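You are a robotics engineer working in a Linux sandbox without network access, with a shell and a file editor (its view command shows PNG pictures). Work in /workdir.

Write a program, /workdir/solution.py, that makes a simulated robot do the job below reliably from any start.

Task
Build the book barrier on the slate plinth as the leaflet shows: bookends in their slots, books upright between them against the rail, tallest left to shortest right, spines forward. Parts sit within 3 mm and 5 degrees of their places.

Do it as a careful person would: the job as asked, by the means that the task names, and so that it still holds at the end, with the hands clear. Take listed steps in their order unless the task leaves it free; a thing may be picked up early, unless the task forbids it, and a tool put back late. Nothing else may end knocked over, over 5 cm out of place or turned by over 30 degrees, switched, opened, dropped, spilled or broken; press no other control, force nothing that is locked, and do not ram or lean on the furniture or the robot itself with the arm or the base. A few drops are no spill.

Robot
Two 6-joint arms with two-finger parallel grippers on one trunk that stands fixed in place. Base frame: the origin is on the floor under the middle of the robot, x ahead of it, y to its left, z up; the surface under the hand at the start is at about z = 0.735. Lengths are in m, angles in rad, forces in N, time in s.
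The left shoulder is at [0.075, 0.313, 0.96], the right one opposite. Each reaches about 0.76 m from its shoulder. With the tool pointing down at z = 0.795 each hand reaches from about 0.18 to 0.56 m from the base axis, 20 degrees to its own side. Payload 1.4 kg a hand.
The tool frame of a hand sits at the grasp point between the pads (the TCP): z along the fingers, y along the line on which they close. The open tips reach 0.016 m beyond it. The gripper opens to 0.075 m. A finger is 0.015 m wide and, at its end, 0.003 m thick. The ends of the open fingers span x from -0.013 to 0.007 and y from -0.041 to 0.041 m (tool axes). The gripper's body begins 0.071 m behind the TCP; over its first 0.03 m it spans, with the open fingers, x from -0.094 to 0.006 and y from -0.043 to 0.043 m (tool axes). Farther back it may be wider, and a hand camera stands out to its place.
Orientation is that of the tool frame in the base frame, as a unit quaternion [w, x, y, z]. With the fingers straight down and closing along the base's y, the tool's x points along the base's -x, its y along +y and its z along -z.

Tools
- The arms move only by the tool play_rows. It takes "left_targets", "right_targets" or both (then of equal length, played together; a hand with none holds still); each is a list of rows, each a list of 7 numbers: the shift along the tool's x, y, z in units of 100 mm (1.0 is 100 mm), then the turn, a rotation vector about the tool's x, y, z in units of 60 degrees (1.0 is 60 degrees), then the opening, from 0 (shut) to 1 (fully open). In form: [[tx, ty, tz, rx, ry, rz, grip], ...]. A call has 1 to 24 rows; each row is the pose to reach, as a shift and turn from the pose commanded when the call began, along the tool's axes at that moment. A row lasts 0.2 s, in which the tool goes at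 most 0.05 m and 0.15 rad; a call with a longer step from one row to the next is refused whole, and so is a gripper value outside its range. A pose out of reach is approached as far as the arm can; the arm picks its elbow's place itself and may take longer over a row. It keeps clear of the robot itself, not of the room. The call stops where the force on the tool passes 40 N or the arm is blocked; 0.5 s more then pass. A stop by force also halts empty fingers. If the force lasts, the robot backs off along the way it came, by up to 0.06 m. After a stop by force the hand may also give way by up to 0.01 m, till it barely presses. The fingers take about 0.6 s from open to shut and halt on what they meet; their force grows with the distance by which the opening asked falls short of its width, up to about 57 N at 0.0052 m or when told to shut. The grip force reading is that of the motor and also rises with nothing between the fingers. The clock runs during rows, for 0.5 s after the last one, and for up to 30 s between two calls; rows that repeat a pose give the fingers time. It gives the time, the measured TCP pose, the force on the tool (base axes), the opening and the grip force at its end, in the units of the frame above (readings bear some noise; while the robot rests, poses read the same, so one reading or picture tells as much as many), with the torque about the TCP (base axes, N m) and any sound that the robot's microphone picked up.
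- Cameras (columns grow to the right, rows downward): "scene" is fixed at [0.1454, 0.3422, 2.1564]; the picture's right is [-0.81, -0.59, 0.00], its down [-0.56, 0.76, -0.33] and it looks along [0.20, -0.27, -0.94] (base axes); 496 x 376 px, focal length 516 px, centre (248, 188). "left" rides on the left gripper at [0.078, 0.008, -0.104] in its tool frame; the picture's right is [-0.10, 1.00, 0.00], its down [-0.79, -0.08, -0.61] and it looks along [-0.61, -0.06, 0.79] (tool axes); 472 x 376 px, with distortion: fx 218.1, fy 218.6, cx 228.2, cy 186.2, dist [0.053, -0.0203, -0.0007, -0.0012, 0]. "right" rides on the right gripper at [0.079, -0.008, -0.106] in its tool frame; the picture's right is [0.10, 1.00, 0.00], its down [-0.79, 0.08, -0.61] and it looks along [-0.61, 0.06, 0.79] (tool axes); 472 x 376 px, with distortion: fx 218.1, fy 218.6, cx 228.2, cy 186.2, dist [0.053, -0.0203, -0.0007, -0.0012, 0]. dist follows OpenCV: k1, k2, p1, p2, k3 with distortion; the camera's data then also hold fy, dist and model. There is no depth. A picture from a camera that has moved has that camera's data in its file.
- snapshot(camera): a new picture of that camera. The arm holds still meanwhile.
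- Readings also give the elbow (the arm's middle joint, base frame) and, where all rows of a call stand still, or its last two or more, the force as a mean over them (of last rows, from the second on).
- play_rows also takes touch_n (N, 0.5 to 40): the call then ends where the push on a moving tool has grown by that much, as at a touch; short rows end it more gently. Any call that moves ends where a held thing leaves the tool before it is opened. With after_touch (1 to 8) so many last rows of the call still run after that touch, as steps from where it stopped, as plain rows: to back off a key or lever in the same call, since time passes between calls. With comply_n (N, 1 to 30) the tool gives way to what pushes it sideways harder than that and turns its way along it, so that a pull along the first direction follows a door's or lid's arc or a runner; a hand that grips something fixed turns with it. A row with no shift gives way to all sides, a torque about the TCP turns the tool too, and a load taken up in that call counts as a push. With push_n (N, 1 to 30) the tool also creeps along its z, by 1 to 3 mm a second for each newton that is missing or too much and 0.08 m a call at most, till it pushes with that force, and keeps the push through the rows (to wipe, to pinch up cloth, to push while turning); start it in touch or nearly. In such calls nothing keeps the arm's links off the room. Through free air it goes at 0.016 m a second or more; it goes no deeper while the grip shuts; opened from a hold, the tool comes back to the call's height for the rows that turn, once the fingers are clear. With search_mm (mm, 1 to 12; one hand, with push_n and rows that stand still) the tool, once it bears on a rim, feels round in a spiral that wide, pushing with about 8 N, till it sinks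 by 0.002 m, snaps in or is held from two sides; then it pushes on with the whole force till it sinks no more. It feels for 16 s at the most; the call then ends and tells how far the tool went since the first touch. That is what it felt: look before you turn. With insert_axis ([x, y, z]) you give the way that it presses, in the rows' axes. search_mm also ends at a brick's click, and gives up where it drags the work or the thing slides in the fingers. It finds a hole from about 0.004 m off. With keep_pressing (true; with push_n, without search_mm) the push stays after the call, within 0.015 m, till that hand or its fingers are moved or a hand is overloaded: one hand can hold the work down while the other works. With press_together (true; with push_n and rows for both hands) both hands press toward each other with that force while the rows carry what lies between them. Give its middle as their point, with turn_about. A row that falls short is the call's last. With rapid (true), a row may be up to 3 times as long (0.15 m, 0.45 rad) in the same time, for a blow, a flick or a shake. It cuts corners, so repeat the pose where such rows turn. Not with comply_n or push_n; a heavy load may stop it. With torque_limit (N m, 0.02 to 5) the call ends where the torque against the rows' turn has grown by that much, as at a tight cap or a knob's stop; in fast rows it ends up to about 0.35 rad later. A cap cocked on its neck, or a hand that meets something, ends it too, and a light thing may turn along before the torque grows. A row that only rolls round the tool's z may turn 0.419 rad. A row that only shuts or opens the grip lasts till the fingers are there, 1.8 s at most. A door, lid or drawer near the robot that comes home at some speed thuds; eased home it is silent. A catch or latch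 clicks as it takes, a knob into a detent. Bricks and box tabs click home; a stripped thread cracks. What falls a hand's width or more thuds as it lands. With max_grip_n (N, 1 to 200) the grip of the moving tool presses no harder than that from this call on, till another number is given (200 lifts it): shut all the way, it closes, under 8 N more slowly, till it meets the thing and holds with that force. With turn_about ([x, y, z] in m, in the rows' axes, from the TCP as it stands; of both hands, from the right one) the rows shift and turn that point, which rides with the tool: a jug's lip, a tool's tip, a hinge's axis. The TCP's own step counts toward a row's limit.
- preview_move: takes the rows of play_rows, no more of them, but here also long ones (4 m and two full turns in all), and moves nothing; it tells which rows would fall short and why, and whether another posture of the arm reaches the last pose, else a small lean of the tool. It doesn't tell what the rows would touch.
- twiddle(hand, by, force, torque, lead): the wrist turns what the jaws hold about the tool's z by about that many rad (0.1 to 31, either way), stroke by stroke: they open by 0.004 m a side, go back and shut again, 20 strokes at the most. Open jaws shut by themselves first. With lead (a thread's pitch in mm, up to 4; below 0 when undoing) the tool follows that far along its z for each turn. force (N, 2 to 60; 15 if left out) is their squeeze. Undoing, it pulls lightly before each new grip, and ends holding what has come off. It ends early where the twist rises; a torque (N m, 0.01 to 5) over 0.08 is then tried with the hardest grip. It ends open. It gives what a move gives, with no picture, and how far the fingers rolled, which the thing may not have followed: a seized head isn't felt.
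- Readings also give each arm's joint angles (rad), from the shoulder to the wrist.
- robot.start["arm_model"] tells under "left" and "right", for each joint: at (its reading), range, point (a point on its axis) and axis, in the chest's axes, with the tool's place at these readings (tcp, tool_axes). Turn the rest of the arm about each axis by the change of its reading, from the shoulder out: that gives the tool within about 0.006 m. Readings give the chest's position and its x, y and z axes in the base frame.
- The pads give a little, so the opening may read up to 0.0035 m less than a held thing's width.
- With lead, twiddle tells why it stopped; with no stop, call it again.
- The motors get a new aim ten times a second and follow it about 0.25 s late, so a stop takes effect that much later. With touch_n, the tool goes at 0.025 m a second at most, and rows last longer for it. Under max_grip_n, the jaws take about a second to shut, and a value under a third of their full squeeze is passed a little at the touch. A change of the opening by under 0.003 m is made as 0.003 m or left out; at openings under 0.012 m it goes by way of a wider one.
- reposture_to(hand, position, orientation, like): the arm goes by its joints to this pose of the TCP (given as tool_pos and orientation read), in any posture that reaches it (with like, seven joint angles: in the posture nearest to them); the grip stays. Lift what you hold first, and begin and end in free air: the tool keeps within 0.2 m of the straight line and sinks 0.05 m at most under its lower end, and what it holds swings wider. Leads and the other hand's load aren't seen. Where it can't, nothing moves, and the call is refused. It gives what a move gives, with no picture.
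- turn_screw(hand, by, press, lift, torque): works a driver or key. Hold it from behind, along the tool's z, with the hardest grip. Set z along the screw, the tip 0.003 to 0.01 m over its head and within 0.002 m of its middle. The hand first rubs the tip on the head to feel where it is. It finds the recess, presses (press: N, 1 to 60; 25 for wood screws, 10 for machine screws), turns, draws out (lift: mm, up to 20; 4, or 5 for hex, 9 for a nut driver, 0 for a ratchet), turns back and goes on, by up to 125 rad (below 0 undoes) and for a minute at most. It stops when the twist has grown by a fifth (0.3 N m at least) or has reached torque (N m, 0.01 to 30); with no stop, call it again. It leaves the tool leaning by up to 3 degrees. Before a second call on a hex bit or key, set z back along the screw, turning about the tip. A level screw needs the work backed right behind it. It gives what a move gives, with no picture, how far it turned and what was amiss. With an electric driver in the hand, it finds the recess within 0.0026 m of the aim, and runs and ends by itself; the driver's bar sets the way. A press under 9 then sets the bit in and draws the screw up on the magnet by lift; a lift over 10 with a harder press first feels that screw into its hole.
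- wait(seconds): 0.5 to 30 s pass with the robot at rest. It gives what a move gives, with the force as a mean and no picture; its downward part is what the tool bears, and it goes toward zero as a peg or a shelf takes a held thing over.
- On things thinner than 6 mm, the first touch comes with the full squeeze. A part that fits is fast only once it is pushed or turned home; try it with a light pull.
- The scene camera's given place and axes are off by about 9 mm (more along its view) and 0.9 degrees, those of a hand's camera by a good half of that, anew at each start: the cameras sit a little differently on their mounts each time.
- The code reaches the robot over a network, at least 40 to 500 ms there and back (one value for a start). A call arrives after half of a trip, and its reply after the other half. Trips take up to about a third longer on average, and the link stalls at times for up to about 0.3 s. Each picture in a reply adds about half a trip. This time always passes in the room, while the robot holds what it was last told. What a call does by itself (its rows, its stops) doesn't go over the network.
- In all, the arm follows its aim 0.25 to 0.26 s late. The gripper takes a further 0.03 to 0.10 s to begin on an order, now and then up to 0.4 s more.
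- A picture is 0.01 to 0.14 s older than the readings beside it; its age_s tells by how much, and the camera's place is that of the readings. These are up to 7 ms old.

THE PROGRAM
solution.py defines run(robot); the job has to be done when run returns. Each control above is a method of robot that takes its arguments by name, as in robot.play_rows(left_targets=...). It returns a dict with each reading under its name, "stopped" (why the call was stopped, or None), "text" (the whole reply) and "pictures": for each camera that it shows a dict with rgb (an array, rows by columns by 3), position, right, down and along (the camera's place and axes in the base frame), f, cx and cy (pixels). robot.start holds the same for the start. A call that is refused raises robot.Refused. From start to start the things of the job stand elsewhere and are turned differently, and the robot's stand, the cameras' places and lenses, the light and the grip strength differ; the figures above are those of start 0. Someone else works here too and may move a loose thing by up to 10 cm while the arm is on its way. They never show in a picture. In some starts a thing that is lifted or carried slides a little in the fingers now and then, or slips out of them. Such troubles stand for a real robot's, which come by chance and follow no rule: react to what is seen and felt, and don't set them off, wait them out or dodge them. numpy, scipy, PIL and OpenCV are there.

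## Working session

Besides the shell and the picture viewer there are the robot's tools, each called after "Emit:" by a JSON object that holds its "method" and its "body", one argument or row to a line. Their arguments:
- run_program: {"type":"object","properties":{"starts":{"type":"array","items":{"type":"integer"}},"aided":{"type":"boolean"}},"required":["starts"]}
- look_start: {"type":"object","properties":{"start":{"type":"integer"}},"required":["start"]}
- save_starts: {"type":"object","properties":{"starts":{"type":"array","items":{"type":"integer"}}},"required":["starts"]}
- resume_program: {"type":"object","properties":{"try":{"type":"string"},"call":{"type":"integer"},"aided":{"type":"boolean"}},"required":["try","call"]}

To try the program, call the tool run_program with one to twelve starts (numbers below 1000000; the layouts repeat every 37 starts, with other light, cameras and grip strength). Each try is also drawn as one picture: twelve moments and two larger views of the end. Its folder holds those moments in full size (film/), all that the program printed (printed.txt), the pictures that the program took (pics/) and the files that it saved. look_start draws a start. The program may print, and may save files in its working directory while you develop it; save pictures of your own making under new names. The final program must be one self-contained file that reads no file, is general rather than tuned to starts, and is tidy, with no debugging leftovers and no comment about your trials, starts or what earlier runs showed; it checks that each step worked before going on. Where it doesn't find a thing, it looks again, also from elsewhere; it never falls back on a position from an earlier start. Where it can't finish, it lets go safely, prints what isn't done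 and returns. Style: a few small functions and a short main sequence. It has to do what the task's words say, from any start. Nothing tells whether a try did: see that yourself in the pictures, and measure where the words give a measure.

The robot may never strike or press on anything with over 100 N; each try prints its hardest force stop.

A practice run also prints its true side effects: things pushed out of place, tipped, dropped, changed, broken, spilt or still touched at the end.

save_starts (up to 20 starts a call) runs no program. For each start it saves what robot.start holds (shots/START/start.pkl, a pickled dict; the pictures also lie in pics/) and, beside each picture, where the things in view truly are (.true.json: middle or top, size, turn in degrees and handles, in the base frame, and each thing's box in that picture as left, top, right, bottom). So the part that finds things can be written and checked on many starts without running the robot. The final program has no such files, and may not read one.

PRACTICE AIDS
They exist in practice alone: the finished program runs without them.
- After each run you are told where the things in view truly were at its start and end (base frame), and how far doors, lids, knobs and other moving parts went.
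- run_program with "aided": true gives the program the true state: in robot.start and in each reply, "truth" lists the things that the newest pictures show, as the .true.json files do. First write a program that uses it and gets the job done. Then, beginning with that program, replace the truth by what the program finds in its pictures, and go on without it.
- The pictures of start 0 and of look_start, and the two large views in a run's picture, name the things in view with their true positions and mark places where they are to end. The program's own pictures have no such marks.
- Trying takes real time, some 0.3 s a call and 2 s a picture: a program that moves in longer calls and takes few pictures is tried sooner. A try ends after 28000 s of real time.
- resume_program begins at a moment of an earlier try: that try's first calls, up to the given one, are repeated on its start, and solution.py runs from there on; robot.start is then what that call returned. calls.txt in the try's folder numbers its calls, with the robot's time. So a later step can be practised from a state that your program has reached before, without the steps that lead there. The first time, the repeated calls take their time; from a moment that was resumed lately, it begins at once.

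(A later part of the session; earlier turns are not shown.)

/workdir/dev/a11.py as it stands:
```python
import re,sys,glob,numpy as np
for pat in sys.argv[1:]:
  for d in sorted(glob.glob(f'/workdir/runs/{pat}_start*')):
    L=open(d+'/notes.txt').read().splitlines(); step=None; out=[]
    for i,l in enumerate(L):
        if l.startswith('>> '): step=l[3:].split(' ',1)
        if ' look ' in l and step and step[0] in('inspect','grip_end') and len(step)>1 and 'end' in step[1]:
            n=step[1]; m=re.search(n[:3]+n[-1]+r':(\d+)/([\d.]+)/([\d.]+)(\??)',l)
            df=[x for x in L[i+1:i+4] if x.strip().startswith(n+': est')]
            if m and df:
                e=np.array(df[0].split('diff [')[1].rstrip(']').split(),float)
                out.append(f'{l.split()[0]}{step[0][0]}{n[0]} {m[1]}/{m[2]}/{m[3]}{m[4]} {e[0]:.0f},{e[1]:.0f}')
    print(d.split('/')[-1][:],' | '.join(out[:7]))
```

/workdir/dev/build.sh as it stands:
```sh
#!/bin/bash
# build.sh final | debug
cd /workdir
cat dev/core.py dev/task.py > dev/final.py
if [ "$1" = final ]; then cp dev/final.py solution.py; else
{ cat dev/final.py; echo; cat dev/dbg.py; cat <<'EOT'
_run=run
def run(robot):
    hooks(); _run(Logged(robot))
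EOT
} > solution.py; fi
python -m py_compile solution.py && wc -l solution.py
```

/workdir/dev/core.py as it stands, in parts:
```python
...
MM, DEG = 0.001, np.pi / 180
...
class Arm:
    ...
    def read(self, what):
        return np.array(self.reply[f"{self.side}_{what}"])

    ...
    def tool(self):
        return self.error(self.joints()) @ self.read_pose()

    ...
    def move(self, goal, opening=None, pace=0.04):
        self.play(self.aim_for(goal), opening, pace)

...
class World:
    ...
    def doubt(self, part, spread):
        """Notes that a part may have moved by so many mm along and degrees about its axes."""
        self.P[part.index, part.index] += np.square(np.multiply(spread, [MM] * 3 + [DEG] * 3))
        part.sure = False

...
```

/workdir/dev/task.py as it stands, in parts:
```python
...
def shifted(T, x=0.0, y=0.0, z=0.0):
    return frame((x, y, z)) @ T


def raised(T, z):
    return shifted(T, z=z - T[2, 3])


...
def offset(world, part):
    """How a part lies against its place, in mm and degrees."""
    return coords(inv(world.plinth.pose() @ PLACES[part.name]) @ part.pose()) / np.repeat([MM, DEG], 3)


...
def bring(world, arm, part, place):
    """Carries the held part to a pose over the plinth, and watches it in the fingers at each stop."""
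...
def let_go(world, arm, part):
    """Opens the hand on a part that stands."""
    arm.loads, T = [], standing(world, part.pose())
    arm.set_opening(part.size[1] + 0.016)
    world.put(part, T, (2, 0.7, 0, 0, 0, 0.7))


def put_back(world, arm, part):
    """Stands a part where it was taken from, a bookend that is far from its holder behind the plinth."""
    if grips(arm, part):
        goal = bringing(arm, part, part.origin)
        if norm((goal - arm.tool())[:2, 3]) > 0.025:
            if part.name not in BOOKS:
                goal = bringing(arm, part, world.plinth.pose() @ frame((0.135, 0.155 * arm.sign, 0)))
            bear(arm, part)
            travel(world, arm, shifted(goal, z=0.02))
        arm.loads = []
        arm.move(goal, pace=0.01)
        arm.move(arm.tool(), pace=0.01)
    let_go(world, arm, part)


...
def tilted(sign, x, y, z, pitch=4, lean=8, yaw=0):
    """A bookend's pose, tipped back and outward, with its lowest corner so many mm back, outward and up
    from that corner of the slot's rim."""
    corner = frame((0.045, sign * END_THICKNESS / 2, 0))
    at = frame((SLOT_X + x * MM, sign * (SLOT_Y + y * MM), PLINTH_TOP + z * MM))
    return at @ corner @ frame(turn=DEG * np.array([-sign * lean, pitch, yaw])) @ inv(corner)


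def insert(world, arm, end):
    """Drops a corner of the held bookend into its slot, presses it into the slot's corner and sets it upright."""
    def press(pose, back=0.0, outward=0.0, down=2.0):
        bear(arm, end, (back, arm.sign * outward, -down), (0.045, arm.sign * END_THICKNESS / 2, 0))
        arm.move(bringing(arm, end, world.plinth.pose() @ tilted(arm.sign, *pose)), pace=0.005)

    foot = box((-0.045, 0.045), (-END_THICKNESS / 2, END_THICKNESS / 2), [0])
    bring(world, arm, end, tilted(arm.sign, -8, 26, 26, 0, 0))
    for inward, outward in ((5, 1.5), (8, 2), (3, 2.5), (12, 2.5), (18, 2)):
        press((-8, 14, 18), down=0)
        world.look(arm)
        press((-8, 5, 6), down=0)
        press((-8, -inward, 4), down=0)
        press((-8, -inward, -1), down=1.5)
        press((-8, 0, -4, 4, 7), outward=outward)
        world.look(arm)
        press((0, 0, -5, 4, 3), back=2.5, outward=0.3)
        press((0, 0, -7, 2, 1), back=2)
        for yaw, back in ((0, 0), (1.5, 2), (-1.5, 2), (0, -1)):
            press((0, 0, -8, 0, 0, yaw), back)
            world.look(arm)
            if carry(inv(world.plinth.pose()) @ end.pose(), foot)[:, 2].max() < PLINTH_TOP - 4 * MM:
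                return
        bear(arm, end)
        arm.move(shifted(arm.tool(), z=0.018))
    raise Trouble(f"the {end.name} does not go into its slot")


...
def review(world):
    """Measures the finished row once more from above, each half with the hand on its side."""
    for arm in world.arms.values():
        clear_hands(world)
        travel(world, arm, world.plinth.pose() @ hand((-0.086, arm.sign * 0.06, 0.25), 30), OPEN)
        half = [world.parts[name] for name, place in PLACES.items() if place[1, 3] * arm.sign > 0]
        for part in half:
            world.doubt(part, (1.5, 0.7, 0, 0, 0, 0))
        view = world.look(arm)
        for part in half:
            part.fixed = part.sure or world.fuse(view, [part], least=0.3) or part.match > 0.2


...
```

View /workdir/view/a.jpg

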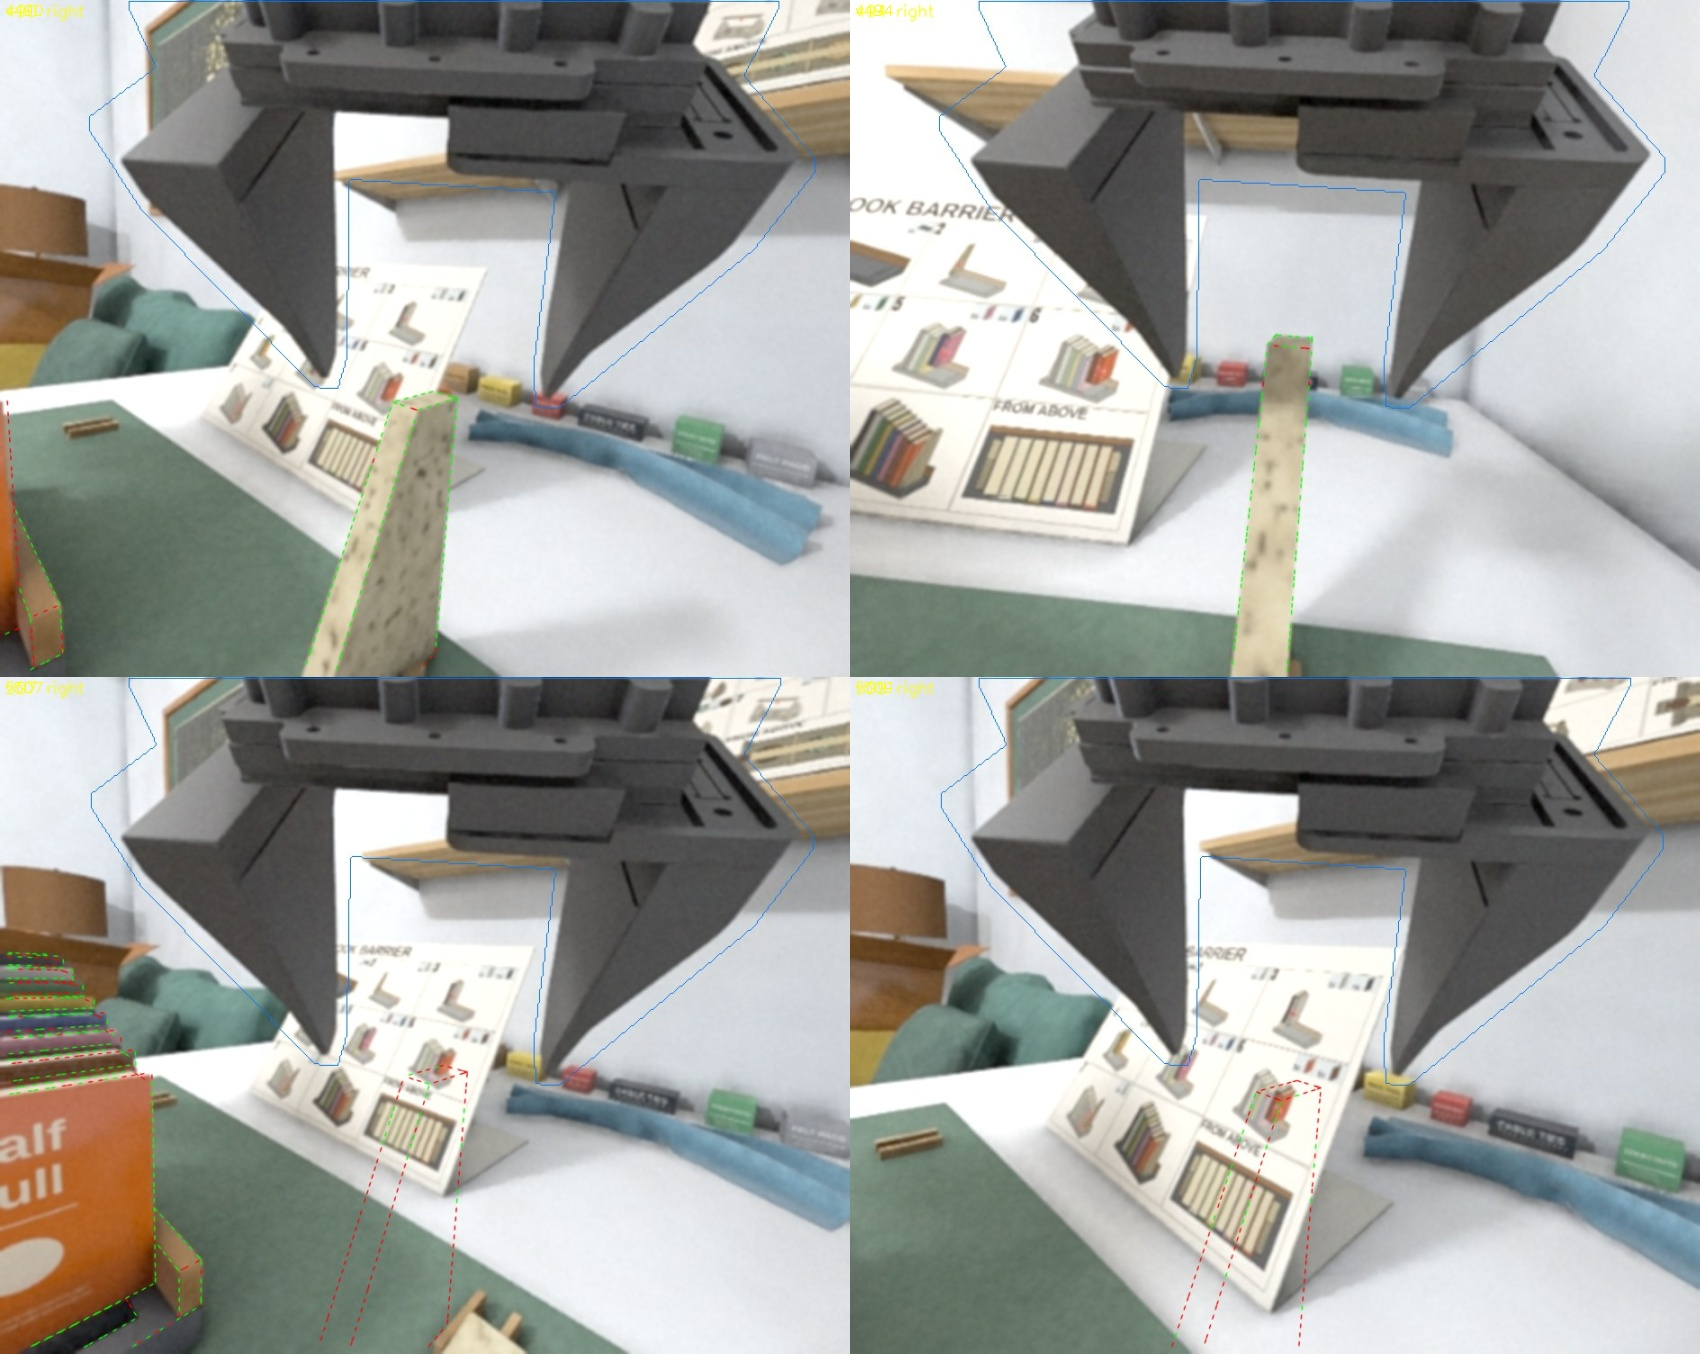

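```bash
cd /workdir && cat dev/a6.py; cat > dev/a12.py <<'EOF'
import re,sys,glob,numpy as np,subprocess
from collections import defaultdict
R=defaultdict(list); D=defaultdict(list)
for pat in sys.argv[1:]:
  for d in sorted(glob.glob(f'/workdir/runs/{pat}_start*')):
    for l in open(d+'/notes.txt'):
        if l.startswith('== review'): R[l[10:].split('[')[0].strip()].append(np.array(l.split('[')[1].split(']')[0].split(),float))
        if l.startswith('== done'): D[l[8:].split('[')[0].strip()].append(np.array(l.split('[')[1].split(']')[0].split(),float))
for k in R: print(k,'review',np.mean(R[k],0).round(1),np.std(R[k],0)[:2].round(1),'done',np.mean(D[k],0)[1].round(1),np.std(D[k],0)[1].round(1))
EOF
python dev/a12.py 027 028; grep -h "^>> " runs/028_start*/notes.txt | awk '{print $2}' | sort | uniq -c
```

```text
# true final errors from aided logs
for f in ('core','dbg','task'): exec(open(f'/workdir/dev/{f}.py').read())
import sys
E={k:[] for k in PLACES}; runs=[]
for pat in sys.argv[1:]:
  for d in sorted(glob.glob(f'/workdir/runs/{pat}_start*')):
    last={}
    for name,kw,r in load(d):
        if r is not None: last.update(truth_poses(r))
    o=layout(int(d.split('start')[1]))['plinth']; row=[]
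    for k in PLACES:
        if k not in last: continue
        e=(np.array(last[k]['centre'][:2])-o-PLACES[k][:2,3])*1000+((0,0) if 'end' in k else (1.5,0))
        if np.abs(e).max()<15: E[k].append(e); row.append(f'{e[1]:5.1f}'+('*' if abs(e[0])>1.6 else ' '))
        else: row.append('   -  ')
    print(f'{d.split("/")[-1]:13}',*row)
for k,v in E.items(): v=np.array(v); print(k,len(v),'y mean %.2f sd %.2f min %.1f max %.1f'%(v[:,1].mean(),v[:,1].std(),v[:,1].min(),v[:,1].max()))
left bookend review [1.1 0.8 1.  0.  0.5 0.1] [0.6 0.5] done -0.1 0.1
black review [0.2 0.1 0.  0.  0.  0.1] [0.3 0.7] done -0.4 0.4
white review [-0.2  0.4  0.   0.   0.  -0.2] [0.3 0.7] done 0.1 0.6
green review [-0.3  0.8  0.   0.   0.   0. ] [0.3 0.7] done 0.0 0.6
yellow review [-0.4  1.1  0.   0.   0.  -0.3] [0.2 0.7] done 0.2 0.5
blue review [-0.4 -0.1  0.   0.   0.  -0.1] [0.2 0.5] done -0.5 0.5
pink review [-0.4  0.8  0.   0.   0.   0.2] [0.2 0.7] done -0.3 0.5
brown review [-0.9  1.3  0.   0.   0.  -0.2] [0.3 1.1] done 0.2 0.5
orange review [-0.9  0.1  0.   0.   0.  -0. ] [0.4 0.7] done -0.4 0.4
right bookend review [ 1.1 -0.7  0.3 -0.   0.1 -0.2] [0.3 0.3] done -0.1 0.2
    128 bring
    148 grip_book
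     24 grip_end
     24 insert
    174 inspect
    120 install
    148 let_go
     97 line_up
    171 pick_up
    234 push
     10 put_back
     11 review
    138 set_down
     33 survey
```

```bash
cd /workdir && cp dev/task.py dev/task_028.py && cp dev/core.py dev/core_028.py && python - <<'EOF'
t=open('dev/task.py').read()
def rep(s,a,b):
    assert s.count(a)==1,(s.count(a),a); return s.replace(a,b)
t=rep(t,'''        arm.loads = []
        arm.move(goal, pace=0.01)
        arm.move(arm.tool(), pace=0.01)
    let_go(world, arm, part)
''','''        arm.loads, height = [], np.inf
        while arm.tool()[2, 3] < height - 2 * MM:
            height = arm.tool()[2, 3]
            arm.move(raised(goal, height - 0.01), pace=0.01)
        arm.move(arm.tool(), pace=0.01)
    let_go(world, arm, part)
''')
t=rep(t,'''    """Stands a part where it was taken from, a bookend that is far from its holder behind the plinth."""''',
'''    """Lowers a part till it stands where it was taken from; a bookend far from its holder goes behind the plinth."""''')
t=rep(t,'''    bring(world, arm, end, tilted(arm.sign, -8, 26, 26, 0, 0))
''','''    beside = tilted(arm.sign, -8, 26, 26, 0, 0)
    if arm.side == "right":  # with the books gone, it can leave its holder lengthwise
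        bring(world, arm, end, shifted(beside, y=min(offset(world, end)[1] + 26, 0) * MM))
    bring(world, arm, end, beside)
''')
t=rep(t,"world.doubt(part, (1.5, 0.7, 0, 0, 0, 0))","world.doubt(part, (1.5, 0.4, 0, 0, 0, 0))")
open('dev/task.py','w').write(t)
EOF
dev/build.sh debug; python dev/a11.py 028 | cut -c1-200; sed -n 212,262p runs/028_start44/notes.txt | cut -c1-180 | grep -v "est \["
```

```text
1304 solution.py
028_start36 #25il 104/0.96/0.71 2,1 | #29gl 85/0.95/0.49 1,2 | #494ir 104/0.82/0.81 -4,-4 | #498gr 84/0.89/0.75 -2,-2
028_start37 #25il 94/0.84/0.89 5,2 | #29gl 125/0.86/0.75 1,2 | #468ir 109/0.87/0.83 1,-0 | #471gr 83/0.94/0.81 0,-1
028_start41 #26il 102/0.87/0.90 4,2 | #30gl 86/0.92/0.78 3,1 | #437ir 109/0.81/0.87 -3,-3 | #440gr 84/0.86/0.76 -2,-1
028_start42 #25il 99/0.86/0.94 4,3 | #30gl 115/0.87/0.73 0,1 | #605ir 111/0.75/0.88 -5,-4 | #609gr 85/0.85/0.79 -2,-2
028_start43 #25il 102/0.93/0.85 1,1 | #28gl 82/0.86/0.80 1,2 | #429ir 111/0.84/0.89 0,-1 | #432gr 82/0.91/0.81 1,-1
028_start44 #26il 101/0.91/0.91 4,4 | #29gl 84/0.93/0.73 2,3 | #592ir 109/0.89/0.87 -2,-4 | #596gr 122/0.80/0.77 -3,-2
028_start45 #26il 102/0.89/0.89 4,2 | #29gl 85/0.83/0.78 -0,2 | #490ir 108/0.90/0.77 -0,-1 | #494gr 85/0.92/0.68 -0,-1 | #507ir 108/0.24/0.10? 9,112 | #509ir 110/0.28/0.21? 119,174 | #511ir 108/0.24/0
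028_start46 #30il 104/0.86/0.88 3,3 | #35gl 90/0.90/0.71 2,3 | #435ir 104/0.86/0.95 -1,-2 | #439gr 82/0.90/0.85 -0,-1
028_start47 #26il 100/0.94/0.90 2,1 | #30gl 81/0.91/0.79 2,1 | #446ir 109/0.70/0.63 -4,-4 | #450gr 85/0.88/0.72 -2,-2
028_start48 #26il 100/0.89/0.94 3,4 | #30gl 79/0.87/0.77 2,3 | #507ir 113/0.90/0.87 1,-0 | #510gr 83/0.91/0.81 1,-1
028_start49 #25il 91/0.85/0.83 3,1 | #28gl 83/0.92/0.77 2,1 | #526ir 108/0.85/0.86 -1,-3 | #528gr 82/0.93/0.78 -0,-2
028_start59 #27il 104/0.92/0.89 2,6 | #32gl 89/0.91/0.70 -0,5 | #569ir 109/0.91/0.90 -1,-2 | #572gr 85/0.94/0.76 -0,-2
#113 look left placed=True whie:63/0.92/0.44? yelw:106/0.70/0.56 blue:143/0.73/0.53 bron:142/0.60/0.50
#114 l at [380.3 402.  877.5] err [8.1 2.  8.6] [ 0.5 -2.4 -0.3] F [-1.2  0.2  0.5] g 0.0259
      imprint 0.24 SLID [-11.2  -0.  -14.9  -0.    5.7  -0. ]
!! pick_up the white has slipped in the fingers
!! grip_book the white has slipped in the fingers
PRINT Starting over with the white: the white has slipped in the fingers.
>> put_back white
#116 l at [387.  402.3 875. ] err [14.3  3.  22. ] [ 0.6 -4.4 -0.5] F [-4.7 -0.4 10.9] g 0.0257
#117 l at [387.2 402.3 876.3] err [0.2 0.  1.3] [-0.2 -0.3  0.1] F [-0.4 -0.1  1.6] g 0.0257
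>> let_go white
#118 l at [387.3 402.3 876.3]  F [-0.3  0.3  0.9] g 0.0417
#119 l at [385.5 401.8 959.3] err [-1.7 -0.5 -2.7] [-0.1  0.3  0.1] F [ 0.1 -0.5 -0.2] g 0.0417
#120 l at [ 300.7  379.3 1028.8] err [ 0.7 -0.7 -1.2] [-0.3  0.1  0.1] F [-1.1  0.  -1.9] g 0.0747
>> inspect white
#121 l at [358.6 403.  968.9] err [-1.6 -0.1 -0.1] [-0.2 -0.1  0.1] F [-0.5 -0.5 -0.9] g 0.0747
#122 look left placed=True plih:27/0.62/0.27 blak:20/0.87/0.28 whie:109/0.75/0.73 yelw:129/0.78/0.69 blue:120/0.84/0.50 bron:124/0.71/0.53 lefd:67/0.74/0.59
#123 l at [342.6 403.4 940.8] err [0.9 0.  0.8] [-0.   0.   0.1] F [0.2 0.  0.1] g 0.0747
#124 l at [343.5 403.  866.5] err [ 1.8 -0.4  2.5] [ 0.2 -0.2 -0.1] F [-0.3  0.1 -0.1] g 0.0417
>> grip_book white
#125 look left placed=True plih:14/0.25/0.84 blak:16/0.98/0.67 whie:124/0.86/0.31 yelw:128/0.73/0.52 blue:113/0.80/0.58 bron:133/0.57/0.45 lefd:25/0.71/0.78
#126 l at [373.9 402.6 851.7] err [-2.2 -0.1 -0.3] [-0.1  0.2 -0.2] F [-0.6 -0.1 -0.1] g 0.0417
>> pick_up white
#127 l at [375.4 402.8 852.1]  F [-0.4  0.7  0. ] g 0.0257
#128 look left placed=True whie:63/0.93/0.44? yelw:103/0.48/0.55 blue:138/0.77/0.60 bron:147/0.58/0.40
#129 l at [374.8 402.5 867.1] err [-0.2 -0.  -1. ] [-0.   0.   0.1] F [ 1.1  1.5 -3.5] g 0.0257
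      imprint 0.99 
#130 look left placed=True blak:10/0.93/0.74 whie:62/0.94/0.47? yelw:90/0.73/0.63 blue:140/0.82/0.34 bron:137/0.68/0.54
>> bring white
#131 l at [ 375.4  402.6 1039.5] err [ 1.3  0.7 -0.8] [ 0.1 -0.3  0.2] F [-0.5  0.  -2.2] g 0.0257
      imprint 0.98 
#132 look left placed=True blak:15/0.80/0.36 whie:63/0.73/0.46? yelw:80/0.88/0.41 blue:35/0.89/0.40 bron:36/0.94/0.47 lefd:25/0.74/0.35
#133 l at [ 376.   340.5 1059.1] err [23.2 81.4 18.9] [ 0.5 -4.4 -0.8] F [1.2 1.2 1.2] g 0.0 heard: thud stopped in row 5 (left hand): the held thing left the tool; the commanded p
!! bring stopped in row 5 (left hand): the held thing left the tool; the commanded pose is now the measured one
PRINT Starting over with the white: stopped in row 5 (left hand): the held thing left the tool; the commanded pose is now the measured one.
>> put_back white
>> let_go white
#134 l at [ 376.   340.7 1059. ]  F [ 1.  -0.3  0.2] g 0.042
#135 l at [ 300.9  379.3 1030.8] err [ 0.9 -0.7  0.8] [ 0.  -0.3  0.2] F [-0.5 -1.1 -0.2] g 0.075
>> inspect white
#136 l at [347.3 340.4 968.4] err [-1.8 -0.3 -0.6] [-0.1  0.3 -0.3] F [-0.5  0.1 -0.3] g 0.075
#137 look left placed=True plih:41/0.67/0.74 blak:120/0.75/0.49 whie:85/0.55/0.19? yelw:125/0.86/0.65 blue:138/0.65/0.59 bron:61/0.83/0.65 lefd:110/0.73/0.72
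      search white [(0.66, 0.431, 0.369), (0.48, 0.51, 0.383), (0.42, 0.632, 0.35)]
#138 l at [344.7 368.3 969.2] err [ 0.1 -0.7  0.2] [-0.  -0.1 -0.1] F [-0.6 -0.7  0.3] g 0.075
#139 look left placed=True plih:40/0.68/0.91 blak:82/0.75/0.46 whie:109/0.68/0.69 yelw:115/0.82/0.71 blue:121/0.69/0.61 bron:85/0.72/0.55 lefd:100/0.76/0.66
```

Emit:
{"method": "run_program", "body": {
  "starts": [45,44,50,51,52,53,54,55,56,57,58,60],
  "aided": true
}}

```text
start 45: the program ran to its end; ended at 715 s after 566 calls; force stops 0; side effects: none; picture: runs/029_start45/film.png
truly, at the start (base frame, m): granite bookend middle [0.6, 0.334, 0.826], turned -90.0 degrees; granite bookend middle [0.6, -0.206, 0.826], turned -90.0 degrees; black pocket book middle [0.437, -0.199, 0.837], turned -90.0 degrees; white pocket book middle [0.437, 0.388, 0.833], turned -90.0 degrees; green pocket book middle [0.437, -0.321, 0.829], turned -90.0 degrees; yellow pocket book middle [0.437, 0.266, 0.825], turned -90.0 degrees; blue pocket book middle [0.425, 0.449, 0.821], turned -90.0 degrees; pink pocket book middle [0.425, -0.26, 0.817], turned -90.0 degrees; brown pocket book middle [0.425, 0.327, 0.813], turned -90.0 degrees; orange pocket book middle [0.425, -0.138, 0.809], turned -90.0 degrees; brown shipping box back bottom flap middle [0.361, -0.241, 0.612], turned to 0.0 degrees (shut 90.0, open 0.0)
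truly, at the end (base frame, m): granite bookend middle [0.425, 0.183, 0.837], turned -90.0 degrees; granite bookend middle [0.425, -0.055, 0.837], turned -90.0 degrees; black pocket book middle [0.428, 0.157, 0.861], turned -90.0 degrees; white pocket book middle [0.428, 0.129, 0.857], turned -90.0 degrees; green pocket book middle [0.428, 0.102, 0.853], turned -90.0 degrees; yellow pocket book middle [0.428, 0.074, 0.849], turned -90.0 degrees; blue pocket book middle [0.428, 0.046, 0.845], turned -90.0 degrees; pink pocket book middle [0.428, 0.02, 0.841], turned -90.0 degrees; brown pocket book middle [0.428, -0.006, 0.837], turned -90.0 degrees; orange pocket book middle [0.428, -0.032, 0.833], turned -90.0 degrees; slate plinth middle [0.43, 0.064, 0.77], turned -90.0 degrees
truly, parts that move: brown shipping box back bottom flap turns from 90 (shut) to 0 (open) degrees: 0 at the start, 0 to 0 on the way, 0 at the end; brown shipping box left bottom flap turns from 90 (shut) to 0 (open) degrees: 0 at the start, 0 to 0 on the way, 0 at the end; brown shipping box front bottom flap turns from 90 (shut) to 0 (open) degrees: 0 at the start, 0 to 0 on the way, 0 at the end
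The barrier stands; all parts are in place.

start 44: the program ran to its end; ended at 683 s after 468 calls; force stops 0; side effects: none; picture: runs/029_start44/film.png
truly, at the start (base frame, m): granite bookend middle [0.6, 0.334, 0.826], turned -90.0 degrees; granite bookend middle [0.6, -0.206, 0.826], turned -90.0 degrees; black pocket book middle [0.437, -0.199, 0.837], turned -90.0 degrees; white pocket book middle [0.437, 0.388, 0.833], turned -90.0 degrees; green pocket book middle [0.437, -0.321, 0.829], turned -90.0 degrees; yellow pocket book middle [0.437, 0.266, 0.825], turned -90.0 degrees; blue pocket book middle [0.425, 0.449, 0.821], turned -90.0 degrees; pink pocket book middle [0.425, -0.26, 0.817], turned -90.0 degrees; brown pocket book middle [0.425, 0.327, 0.813], turned -90.0 degrees; orange pocket book middle [0.425, -0.138, 0.809], turned -90.0 degrees; brown shipping box back bottom flap middle [0.361, -0.241, 0.612], turned to 0.0 degrees (shut 90.0, open 0.0)
truly, at the end (base frame, m): granite bookend middle [0.424, 0.183, 0.837], turned -90.0 degrees; granite bookend middle [0.606, -0.206, 0.826], turned -91.0 degrees; black pocket book middle [0.458, -0.207, 0.8], turned -88.0 degrees; white pocket book middle [0.437, 0.388, 0.833], turned -90.0 degrees; green pocket book middle [0.437, -0.321, 0.829], turned -90.0 degrees; yellow pocket book middle [0.437, 0.266, 0.825], turned -90.0 degrees; blue pocket book middle [0.425, 0.449, 0.821], turned -90.0 degrees; pink pocket book middle [0.425, -0.26, 0.817], turned -90.0 degrees; brown pocket book middle [0.425, 0.327, 0.813], turned -90.0 degrees; orange pocket book middle [0.425, -0.138, 0.809], turned -90.0 degrees; slate plinth middle [0.43, 0.064, 0.77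], turned -90.0 degrees; brown shipping box back bottom flap middle [0.361, -0.241, 0.612], turned to 0.0 degrees (shut 90.0, open 0.0)
truly, parts that move: brown shipping box back bottom flap turns from 90 (shut) to 0 (open) degrees: 0 at the start, 0 to 0 on the way, 0 at the end; brown shipping box left bottom flap turns from 90 (shut) to 0 (open) degrees: 0 at the start, 0 to 0 on the way, 0 at the end; brown shipping box front bottom flap turns from 90 (shut) to 0 (open) degrees: 0 at the start, 0 to 0 on the way, 0 at the end
Starting over with the black: the black has slipped in the fingers.
Starting over with the black: cannot find the black.
Starting over with the black: cannot find the black.
Starting over with the black: cannot find the black.
Starting over with the black: cannot find the black.
Starting over with the black: cannot find the black.
Stopped: the black could not be placed.
Not seen in place: black, white, green, yellow, blue, pink, brown, orange, right bookend.

start 50: the program ran to its end; ended at 700 s after 480 calls; force stops 0; side effects: none; picture: runs/029_start50/film.png
truly, at the start (base frame, m): granite bookend middle [0.65, 0.284, 0.826], turned -90.0 degrees; granite bookend middle [0.65, -0.256, 0.826], turned -90.0 degrees; black pocket book middle [0.487, -0.249, 0.837], turned -90.0 degrees; white pocket book middle [0.487, 0.338, 0.833], turned -90.0 degrees; green pocket book middle [0.487, -0.371, 0.829], turned -90.0 degrees; yellow pocket book middle [0.487, 0.216, 0.825], turned -90.0 degrees; blue pocket book middle [0.475, 0.399, 0.821], turned -90.0 degrees; pink pocket book middle [0.475, -0.31, 0.817], turned -90.0 degrees; brown pocket book middle [0.475, 0.277, 0.813], turned -90.0 degrees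; orange pocket book middle [0.475, -0.188, 0.809], turned -90.0 degrees; brown shipping box back bottom flap middle [0.411, -0.291, 0.612], turned to 0.0 degrees (shut 90.0, open 0.0); label feeder middle [0.508, 0.36, 0.646], turned 0.0 degrees
truly, at the end (base frame, m): granite bookend middle [0.475, 0.134, 0.837], turned -90.0 degrees; granite bookend middle [0.475, -0.106, 0.837], turned -90.0 degrees; black pocket book middle [0.478, 0.109, 0.861], turned -90.0 degrees; white pocket book middle [0.478, 0.078, 0.857], turned -90.0 degrees; green pocket book middle [0.478, 0.051, 0.853], turned -90.0 degrees; yellow pocket book middle [0.478, 0.024, 0.849], turned -90.0 degrees; blue pocket book middle [0.478, -0.003, 0.845], turned -90.0 degrees; pink pocket book middle [0.478, -0.029, 0.841], turned -90.0 degrees; brown pocket book middle [0.478, -0.054, 0.837], turned -90.0 degrees; orange pocket book middle [0.478, -0.082, 0.833], turned -90.0 degrees; label feeder middle [0.508, 0.36, 0.646], turned 0.0 degrees
truly, parts that move: brown shipping box back bottom flap turns from 90 (shut) to 0 (open) degrees: 0 at the start, 0 to 0 on the way, 0 at the end; brown shipping box left bottom flap turns from 90 (shut) to 0 (open) degrees: 0 at the start, 0 to 0 on the way, 0 at the end; brown shipping box front bottom flap turns from 90 (shut) to 0 (open) degrees: 0 at the start, 0 to 0 on the way, 0 at the end
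The barrier stands; all parts are in place.

start 51: the program ran to its end; ended at 1342 s after 912 calls; force stops 0; side effects: none; picture: runs/029_start51/film.png
truly, at the start (base frame, m): granite bookend middle [0.6, 0.284, 0.826], turned -90.0 degrees; granite bookend middle [0.6, -0.256, 0.826], turned -90.0 degrees; black pocket book middle [0.437, -0.249, 0.837], turned -90.0 degrees; white pocket book middle [0.437, 0.338, 0.833], turned -90.0 degrees; green pocket book middle [0.437, -0.371, 0.829], turned -90.0 degrees; yellow pocket book middle [0.437, 0.216, 0.825], turned -90.0 degrees; blue pocket book middle [0.425, 0.399, 0.821], turned -90.0 degrees; pink pocket book middle [0.425, -0.31, 0.817], turned -90.0 degrees; brown pocket book middle [0.425, 0.277, 0.813], turned -90.0 degrees; orange pocket book middle [0.425, -0.188, 0.809], turned -90.0 degrees
truly, at the end (base frame, m): granite bookend middle [0.425, 0.134, 0.837], turned -90.0 degrees; granite bookend middle [0.55, -0.171, 0.789], turned -90.0 degrees; black pocket book middle [0.428, 0.108, 0.861], turned -90.0 degrees; white pocket book middle [0.428, 0.079, 0.857], turned -91.0 degrees; green pocket book middle [0.428, 0.051, 0.853], turned -90.0 degrees; yellow pocket book middle [0.428, 0.025, 0.849], turned -90.0 degrees; blue pocket book middle [0.428, -0.003, 0.845], turned -90.0 degrees; pink pocket book middle [0.428, -0.029, 0.841], turned -90.0 degrees; brown pocket book middle [0.428, -0.056, 0.837], turned -90.0 degrees; orange pocket book middle [0.428, -0.083, 0.833], turned -90.0 degrees
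truly, parts that move: brown shipping box left bottom flap turns from 90 (shut) to 0 (open) degrees: 0 at the start, 0 to 0 on the way, 0 at the end; brown shipping box front bottom flap turns from 90 (shut) to 0 (open) degrees: 0 at the start, 0 to 0 on the way, 0 at the end
Starting over with the right bookend: stopped in row 9 (right hand): the held thing left the tool; the commanded pose is now the measured one.
Starting over with the right bookend: cannot find the right bookend.
Starting over with the right bookend: cannot find the right bookend.
Starting over with the right bookend: cannot find the right bookend.
Starting over with the right bookend: cannot find the right bookend.
Starting over with the right bookend: cannot find the right bookend.
Stopped: the right bookend could not be placed.
Not seen in place: right bookend.

start 52: the program ran to its end; ended at 770 s after 578 calls; force stops 0; side effects: none; picture: runs/029_start52/film.png
truly, at the start (base frame, m): granite bookend middle [0.6, 0.334, 0.826], turned -90.0 degrees; granite bookend middle [0.6, -0.206, 0.826], turned -90.0 degrees; black pocket book middle [0.437, -0.199, 0.837], turned -90.0 degrees; white pocket book middle [0.437, 0.388, 0.833], turned -90.0 degrees; green pocket book middle [0.437, -0.321, 0.829], turned -90.0 degrees; yellow pocket book middle [0.437, 0.266, 0.825], turned -90.0 degrees; blue pocket book middle [0.425, 0.449, 0.821], turned -90.0 degrees; pink pocket book middle [0.425, -0.26, 0.817], turned -90.0 degrees; brown pocket book middle [0.425, 0.327, 0.813], turned -90.0 degrees; orange pocket book middle [0.425, -0.138, 0.809], turned -90.0 degrees; label feeder middle [0.458, 0.41, 0.646], turned 0.0 degrees
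truly, at the end (base frame, m): granite bookend middle [0.425, 0.184, 0.837], turned -90.0 degrees; granite bookend middle [0.425, -0.055, 0.837], turned -90.0 degrees; black pocket book middle [0.428, 0.158, 0.861], turned -90.0 degrees; white pocket book middle [0.428, 0.129, 0.857], turned -90.0 degrees; green pocket book middle [0.428, 0.101, 0.853], turned -90.0 degrees; yellow pocket book middle [0.428, 0.074, 0.849], turned -90.0 degrees; blue pocket book middle [0.428, 0.047, 0.845], turned -90.0 degrees; pink pocket book middle [0.428, 0.021, 0.841], turned -90.0 degrees; brown pocket book middle [0.428, -0.005, 0.837], turned -90.0 degrees; orange pocket book middle [0.428, -0.033, 0.833], turned -90.0 degrees; label feeder middle [0.458, 0.41, 0.646], turned 0.0 degrees; slate plinth middle [0.43, 0.064, 0.77], turned -90.0 degrees; old mobile phone middle [0.376, 0.209, 0.619], turned 0.0 degrees
truly, parts that move: brown shipping box left bottom flap turns from 90 (shut) to 0 (open) degrees: 0 at the start, 0 to 0 on the way, 0 at the end; brown shipping box left wall turns from 90 (shut) to 0 (open) degrees: 2 at the start, 2 to 2 on the way, 2 at the end; brown shipping box front bottom flap turns from 90 (shut) to 0 (open) degrees: 0 at the start, 0 to 0 on the way, 0 at the end; brown shipping box back bottom flap turns from 90 (shut) to 0 (open) degrees: 0 at the start, 0 to 0 on the way, 0 at the end
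Starting over with the white: cannot find the white.
The barrier stands; all parts are in place.

start 53: the program ran to its end; ended at 813 s after 533 calls; force stops 0; side effects: none; picture: runs/029_start53/film.png
truly, at the start (base frame, m): granite bookend middle [0.65, 0.284, 0.826], turned -90.0 degrees; granite bookend middle [0.65, -0.256, 0.826], turned -90.0 degrees; black pocket book middle [0.487, -0.249, 0.837], turned -90.0 degrees; white pocket book middle [0.487, 0.338, 0.833], turned -90.0 degrees; green pocket book middle [0.487, -0.371, 0.829], turned -90.0 degrees; yellow pocket book middle [0.487, 0.216, 0.825], turned -90.0 degrees; blue pocket book middle [0.475, 0.399, 0.821], turned -90.0 degrees; pink pocket book middle [0.475, -0.31, 0.817], turned -90.0 degrees; brown pocket book middle [0.475, 0.277, 0.813], turned -90.0 degrees; orange pocket book middle [0.475, -0.188, 0.809], turned -90.0 degrees; brown shipping box back bottom flap middle [0.411, -0.291, 0.612], turned to 0.0 degrees (shut 90.0, open 0.0)
truly, at the end (base frame, m): granite bookend middle [0.475, 0.134, 0.837], turned -90.0 degrees; granite bookend middle [0.475, -0.105, 0.837], turned -90.0 degrees; black pocket book middle [0.478, 0.109, 0.861], turned -90.0 degrees; white pocket book middle [0.478, 0.079, 0.857], turned -90.0 degrees; green pocket book middle [0.478, 0.052, 0.853], turned -90.0 degrees; yellow pocket book middle [0.478, 0.026, 0.849], turned -90.0 degrees; blue pocket book middle [0.478, -0.002, 0.845], turned -90.0 degrees; pink pocket book middle [0.478, -0.028, 0.841], turned -90.0 degrees; brown pocket book middle [0.478, -0.055, 0.837], turned -90.0 degrees; orange pocket book middle [0.478, -0.083, 0.833], turned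 -90.0 degrees
truly, parts that move: brown shipping box back bottom flap turns from 90 (shut) to 0 (open) degrees: 0 at the start, 0 to 0 on the way, 0 at the end; brown shipping box left bottom flap turns from 90 (shut) to 0 (open) degrees: 0 at the start, 0 to 0 on the way, 0 at the end; brown shipping box front bottom flap turns from 90 (shut) to 0 (open) degrees: 0 at the start, 0 to 0 on the way, 0 at the end
The barrier stands; all parts are in place.

start 54: the program ran to its end; ended at 715 s after 531 calls; force stops 0; side effects: none; picture: runs/029_start54/film.png
truly, at the start (base frame, m): granite bookend middle [0.6, 0.334, 0.826], turned -90.0 degrees; granite bookend middle [0.6, -0.206, 0.826], turned -90.0 degrees; black pocket book middle [0.437, -0.199, 0.837], turned -90.0 degrees; white pocket book middle [0.437, 0.388, 0.833], turned -90.0 degrees; green pocket book middle [0.437, -0.321, 0.829], turned -90.0 degrees; yellow pocket book middle [0.437, 0.266, 0.825], turned -90.0 degrees; blue pocket book middle [0.425, 0.449, 0.821], turned -90.0 degrees; pink pocket book middle [0.425, -0.26, 0.817], turned -90.0 degrees; brown pocket book middle [0.425, 0.327, 0.813], turned -90.0 degrees; orange pocket book middle [0.425, -0.138, 0.809], turned -90.0 degrees; brown shipping box back bottom flap middle [0.361, -0.241, 0.612], turned to 0.0 degrees (shut 90.0, open 0.0)
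truly, at the end (base frame, m): granite bookend middle [0.425, 0.184, 0.837], turned -90.0 degrees; granite bookend middle [0.425, -0.056, 0.837], turned -90.0 degrees; black pocket book middle [0.428, 0.158, 0.861], turned -90.0 degrees; white pocket book middle [0.428, 0.129, 0.857], turned -90.0 degrees; green pocket book middle [0.428, 0.102, 0.853], turned -90.0 degrees; yellow pocket book middle [0.428, 0.074, 0.849], turned -90.0 degrees; blue pocket book middle [0.428, 0.047, 0.845], turned -90.0 degrees; pink pocket book middle [0.428, 0.021, 0.841], turned -90.0 degrees; brown pocket book middle [0.428, -0.005, 0.837], turned -90.0 degrees; orange pocket book middle [0.428, -0.032, 0.833], turned -90.0 degrees; slate plinth middle [0.43, 0.064, 0.77], turned -90.0 degrees; brown shipping box back bottom flap middle [0.361, -0.241, 0.612], turned to 0.0 degrees (shut 90.0, open 0.0)
truly, parts that move: brown shipping box back bottom flap turns from 90 (shut) to 0 (open) degrees: 0 at the start, 0 to 0 on the way, 0 at the end; brown shipping box left bottom flap turns from 90 (shut) to 0 (open) degrees: 0 at the start, 0 to 0 on the way, 0 at the end; brown shipping box front bottom flap turns from 90 (shut) to 0 (open) degrees: 0 at the start, 0 to 0 on the way, 0 at the end
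The barrier stands; all parts are in place.

start 55: the program ran to its end; ended at 792 s after 527 calls; force stops 0; side effects: none; picture: runs/029_start55/film.png
truly, at the start (base frame, m): granite bookend middle [0.6, 0.334, 0.826], turned -90.0 degrees; granite bookend middle [0.6, -0.206, 0.826], turned -90.0 degrees; black pocket book middle [0.437, -0.199, 0.837], turned -90.0 degrees; white pocket book middle [0.437, 0.388, 0.833], turned -90.0 degrees; green pocket book middle [0.437, -0.321, 0.829], turned -90.0 degrees; yellow pocket book middle [0.437, 0.266, 0.825], turned -90.0 degrees; blue pocket book middle [0.425, 0.449, 0.821], turned -90.0 degrees; pink pocket book middle [0.425, -0.26, 0.817], turned -90.0 degrees; brown pocket book middle [0.425, 0.327, 0.813], turned -90.0 degrees; orange pocket book middle [0.425, -0.138, 0.809], turned -90.0 degrees; label feeder middle [0.458, 0.41, 0.646], turned 0.0 degrees
truly, at the end (base frame, m): granite bookend middle [0.425, 0.184, 0.837], turned -90.0 degrees; granite bookend middle [0.425, -0.055, 0.837], turned -90.0 degrees; black pocket book middle [0.428, 0.159, 0.861], turned -90.0 degrees; white pocket book middle [0.428, 0.13, 0.857], turned -90.0 degrees; green pocket book middle [0.428, 0.101, 0.853], turned -90.0 degrees; yellow pocket book middle [0.428, 0.074, 0.849], turned -90.0 degrees; blue pocket book middle [0.428, 0.046, 0.845], turned -90.0 degrees; pink pocket book middle [0.428, 0.021, 0.841], turned -90.0 degrees; brown pocket book middle [0.428, -0.005, 0.837], turned -90.0 degrees; orange pocket book middle [0.428, -0.033, 0.833], turned -90.0 degrees; label feeder middle [0.458, 0.41, 0.646], turned 0.0 degrees; slate plinth middle [0.43,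 0.064, 0.77], turned -90.0 degrees; old mobile phone middle [0.376, 0.209, 0.619], turned 0.0 degrees
truly, parts that move: brown shipping box left bottom flap turns from 90 (shut) to 0 (open) degrees: 0 at the start, 0 to 0 on the way, 0 at the end; brown shipping box front bottom flap turns from 90 (shut) to 0 (open) degrees: 0 at the start, 0 to 0 on the way, 0 at the end
Starting over with the left bookend: stopped in row 3 (left hand): the held thing left the tool; the commanded pose is now the measured one.
Starting over with the left bookend: the left bookend has slipped in the fingers.
Starting over with the pink: stopped in row 4 (right hand): the held thing left the tool; the commanded pose is now the measured one.
The barrier stands; all parts are in place.

start 56: the program ran to its end; ended at 374 s after 272 calls; force stops 0; side effects: bb yellow is still touched; picture: runs/029_start56/film.png
truly, at the start (base frame, m): granite bookend middle [0.65, 0.284, 0.826], turned -90.0 degrees; granite bookend middle [0.65, -0.256, 0.826], turned -90.0 degrees; black pocket book middle [0.487, -0.249, 0.837], turned -90.0 degrees; white pocket book middle [0.487, 0.338, 0.833], turned -90.0 degrees; green pocket book middle [0.487, -0.371, 0.829], turned -90.0 degrees; yellow pocket book middle [0.487, 0.216, 0.825], turned -90.0 degrees; blue pocket book middle [0.475, 0.399, 0.821], turned -90.0 degrees; pink pocket book middle [0.475, -0.31, 0.817], turned -90.0 degrees; brown pocket book middle [0.475, 0.277, 0.813], turned -90.0 degrees; orange pocket book middle [0.475, -0.188, 0.809], turned -90.0 degrees; brown shipping box back bottom flap middle [0.411, -0.291, 0.612], turned to 0.0 degrees (shut 90.0, open 0.0)
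truly, at the end (base frame, m): granite bookend middle [0.475, 0.133, 0.837], turned -90.0 degrees; granite bookend middle [0.65, -0.256, 0.826], turned -90.0 degrees; black pocket book middle [0.478, 0.108, 0.861], turned -90.0 degrees; white pocket book middle [0.478, 0.079, 0.857], turned -90.0 degrees; green pocket book middle [0.478, 0.051, 0.853], turned -90.0 degrees; yellow pocket book middle [0.563, 0.195, 0.837], turned -90.0 degrees; blue pocket book middle [0.475, 0.399, 0.821], turned -90.0 degrees; pink pocket book middle [0.475, -0.31, 0.817], turned -90.0 degrees; brown pocket book middle [0.475, 0.277, 0.813], turned -90.0 degrees; orange pocket book middle [0.475, -0.188, 0.809], turned -90.0 degrees; slate plinth middle [0.48, 0.014, 0.77], turned -90.0 degrees; green project board middle [0.555, 0.014, 0.745], turned -90.0 degrees; book barrier leaflet middle [0.882, 0.012, 0.868], turned -86.0 degrees
truly, parts that move: brown shipping box back bottom flap turns from 90 (shut) to 0 (open) degrees: 0 at the start, 0 to 0 on the way, 0 at the end; brown shipping box left bottom flap turns from 90 (shut) to 0 (open) degrees: 0 at the start, 0 to 0 on the way, 0 at the end; brown shipping box front bottom flap turns from 90 (shut) to 0 (open) degrees: 0 at the start, 0 to 0 on the way, 0 at the end
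Starting over with the green: stopped in row 10 (right hand): the held thing left the tool; the commanded pose is now the measured one.
Starting over with the yellow: the left arm is held back.
Starting over with the yellow: the left arm is held back.
Starting over with the yellow: the left arm is held back.
Starting over with the yellow: the left arm is held back.
Starting over with the yellow: the left arm is held back.
Starting over with the yellow: the left arm is held back.
Stopped: the yellow could not be placed.
Not seen in place: yellow, blue, pink, brown, orange, right bookend.

start 57: the program ran to its end; ended at 968 s after 547 calls; force stops 0; side effects: none; picture: runs/029_start57/film.png
truly, at the start (base frame, m): granite bookend middle [0.6, 0.334, 0.826], turned -90.0 degrees; granite bookend middle [0.6, -0.206, 0.826], turned -90.0 degrees; black pocket book middle [0.437, -0.199, 0.837], turned -90.0 degrees; white pocket book middle [0.437, 0.388, 0.833], turned -90.0 degrees; green pocket book middle [0.437, -0.321, 0.829], turned -90.0 degrees; yellow pocket book middle [0.437, 0.266, 0.825], turned -90.0 degrees; blue pocket book middle [0.425, 0.449, 0.821], turned -90.0 degrees; pink pocket book middle [0.425, -0.26, 0.817], turned -90.0 degrees; brown pocket book middle [0.425, 0.327, 0.813], turned -90.0 degrees; orange pocket book middle [0.425, -0.138, 0.809], turned -90.0 degrees; brown shipping box back bottom flap middle [0.361, -0.241, 0.612], turned to 0.0 degrees (shut 90.0, open 0.0)
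truly, at the end (base frame, m): granite bookend middle [0.425, 0.183, 0.837], turned -90.0 degrees; granite bookend middle [0.425, -0.055, 0.837], turned -90.0 degrees; black pocket book middle [0.428, 0.158, 0.861], turned -90.0 degrees; white pocket book middle [0.428, 0.129, 0.857], turned -90.0 degrees; green pocket book middle [0.428, 0.102, 0.853], turned -90.0 degrees; yellow pocket book middle [0.428, 0.074, 0.849], turned -90.0 degrees; blue pocket book middle [0.428, 0.047, 0.845], turned -90.0 degrees; pink pocket book middle [0.428, 0.021, 0.841], turned -90.0 degrees; brown pocket book middle [0.428, -0.007, 0.837], turned -90.0 degrees; orange pocket book middle [0.428, -0.033, 0.833], turned -90.0 degrees; slate plinth middle [0.43, 0.064, 0.77], turned -90.0 degrees
truly, parts that move: brown shipping box back bottom flap turns from 90 (shut) to 0 (open) degrees: 0 at the start, 0 to 0 on the way, 0 at the end; brown shipping box left bottom flap turns from 90 (shut) to 0 (open) degrees: 0 at the start, 0 to 0 on the way, 0 at the end; brown shipping box front bottom flap turns from 90 (shut) to 0 (open) degrees: 0 at the start, 0 to 0 on the way, 0 at the end
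The barrier stands; all parts are in place.

start 58: the program ran to its end; ended at 860 s after 578 calls; force stops 0; side effects: none; picture: runs/029_start58/film.png
truly, at the start (base frame, m): granite bookend middle [0.65, 0.284, 0.826], turned -90.0 degrees; granite bookend middle [0.65, -0.256, 0.826], turned -90.0 degrees; black pocket book middle [0.487, -0.249, 0.837], turned -90.0 degrees; white pocket book middle [0.487, 0.338, 0.833], turned -90.0 degrees; green pocket book middle [0.487, -0.371, 0.829], turned -90.0 degrees; yellow pocket book middle [0.487, 0.216, 0.825], turned -90.0 degrees; blue pocket book middle [0.475, 0.399, 0.821], turned -90.0 degrees; pink pocket book middle [0.475, -0.31, 0.817], turned -90.0 degrees; brown pocket book middle [0.475, 0.277, 0.813], turned -90.0 degrees; orange pocket book middle [0.475, -0.188, 0.809], turned -90.0 degrees; brown shipping box back bottom flap middle [0.411, -0.291, 0.612], turned to 0.0 degrees (shut 90.0, open 0.0)
truly, at the end (base frame, m): granite bookend middle [0.475, 0.133, 0.837], turned -90.0 degrees; granite bookend middle [0.475, -0.105, 0.837], turned -90.0 degrees; black pocket book middle [0.478, 0.108, 0.861], turned -90.0 degrees; white pocket book middle [0.478, 0.079, 0.857], turned -90.0 degrees; green pocket book middle [0.478, 0.051, 0.853], turned -90.0 degrees; yellow pocket book middle [0.478, 0.025, 0.849], turned -90.0 degrees; blue pocket book middle [0.478, -0.002, 0.845], turned -90.0 degrees; pink pocket book middle [0.478, -0.029, 0.841], turned -90.0 degrees; brown pocket book middle [0.478, -0.055, 0.837], turned -90.0 degrees; orange pocket book middle [0.478, -0.083, 0.833], turned -90.0 degrees; label feeder middle [0.508, 0.36,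 0.646], turned 0.0 degrees
truly, parts that move: brown shipping box back bottom flap turns from 90 (shut) to 0 (open) degrees: 0 at the start, 0 to 0 on the way, 0 at the end; brown shipping box left bottom flap turns from 90 (shut) to 0 (open) degrees: 0 at the start, 0 to 0 on the way, 0 at the end; brown shipping box left wall turns from 90 (shut) to 0 (open) degrees: 2 at the start, 2 to 2 on the way, 2 at the end; brown shipping box front bottom flap turns from 90 (shut) to 0 (open) degrees: 0 at the start, 0 to 0 on the way, 0 at the end
The barrier stands; all parts are in place.

start 60: the program ran to its end; ended at 1386 s after 1029 calls; force stops 0; side effects: none; picture: runs/029_start60/film.png
truly, at the start (base frame, m): granite bookend middle [0.6, 0.334, 0.826], turned -90.0 degrees; granite bookend middle [0.6, -0.206, 0.826], turned -90.0 degrees; black pocket book middle [0.437, -0.199, 0.837], turned -90.0 degrees; white pocket book middle [0.437, 0.388, 0.833], turned -90.0 degrees; green pocket book middle [0.437, -0.321, 0.829], turned -90.0 degrees; yellow pocket book middle [0.437, 0.266, 0.825], turned -90.0 degrees; blue pocket book middle [0.425, 0.449, 0.821], turned -90.0 degrees; pink pocket book middle [0.425, -0.26, 0.817], turned -90.0 degrees; brown pocket book middle [0.425, 0.327, 0.813], turned -90.0 degrees; orange pocket book middle [0.425, -0.138, 0.809], turned -90.0 degrees; label feeder middle [0.458, 0.41, 0.646], turned 0.0 degrees
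truly, at the end (base frame, m): granite bookend middle [0.425, 0.184, 0.837], turned -90.0 degrees; granite bookend middle [0.436, -0.061, 0.85], turned -92.0 degrees; black pocket book middle [0.428, 0.159, 0.861], turned -91.0 degrees; white pocket book middle [0.428, 0.13, 0.857], turned -90.0 degrees; green pocket book middle [0.428, 0.102, 0.853], turned -90.0 degrees; yellow pocket book middle [0.428, 0.074, 0.849], turned -91.0 degrees; blue pocket book middle [0.428, 0.046, 0.845], turned -90.0 degrees; pink pocket book middle [0.428, 0.02, 0.841], turned -90.0 degrees; brown pocket book middle [0.428, -0.005, 0.837], turned -90.0 degrees; orange pocket book middle [0.428, -0.031, 0.833], turned -90.0 degrees; label feeder middle [0.458, 0.41, 0.646], turned 0.0 degrees; slate plinth middle [0.43, 0.064, 0.77], turned -90.0 degrees; old mobile phone middle [0.376, 0.209, 0.619], turned 0.0 degrees
truly, parts that move: brown shipping box left bottom flap turns from 90 (shut) to 0 (open) degrees: 0 at the start, 0 to 0 on the way, 0 at the end; brown shipping box front bottom flap turns from 90 (shut) to 0 (open) degrees: 0 at the start, 0 to 0 on the way, 0 at the end
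Starting over with the yellow: stopped in row 7 (left hand): the held thing left the tool; the commanded pose is now the measured one.
Starting over with the right bookend: stopped in row 4 (right hand): the held thing left the tool; the commanded pose is now the measured one.
Starting over with the right bookend: cannot find the right bookend.
Starting over with the right bookend: cannot find the right bookend.
Starting over with the right bookend: cannot find the right bookend.
Starting over with the right bookend: cannot find the right bookend.
Starting over with the right bookend: cannot find the right bookend.
Stopped: the right bookend could not be placed.
Not seen in place: right bookend.
```

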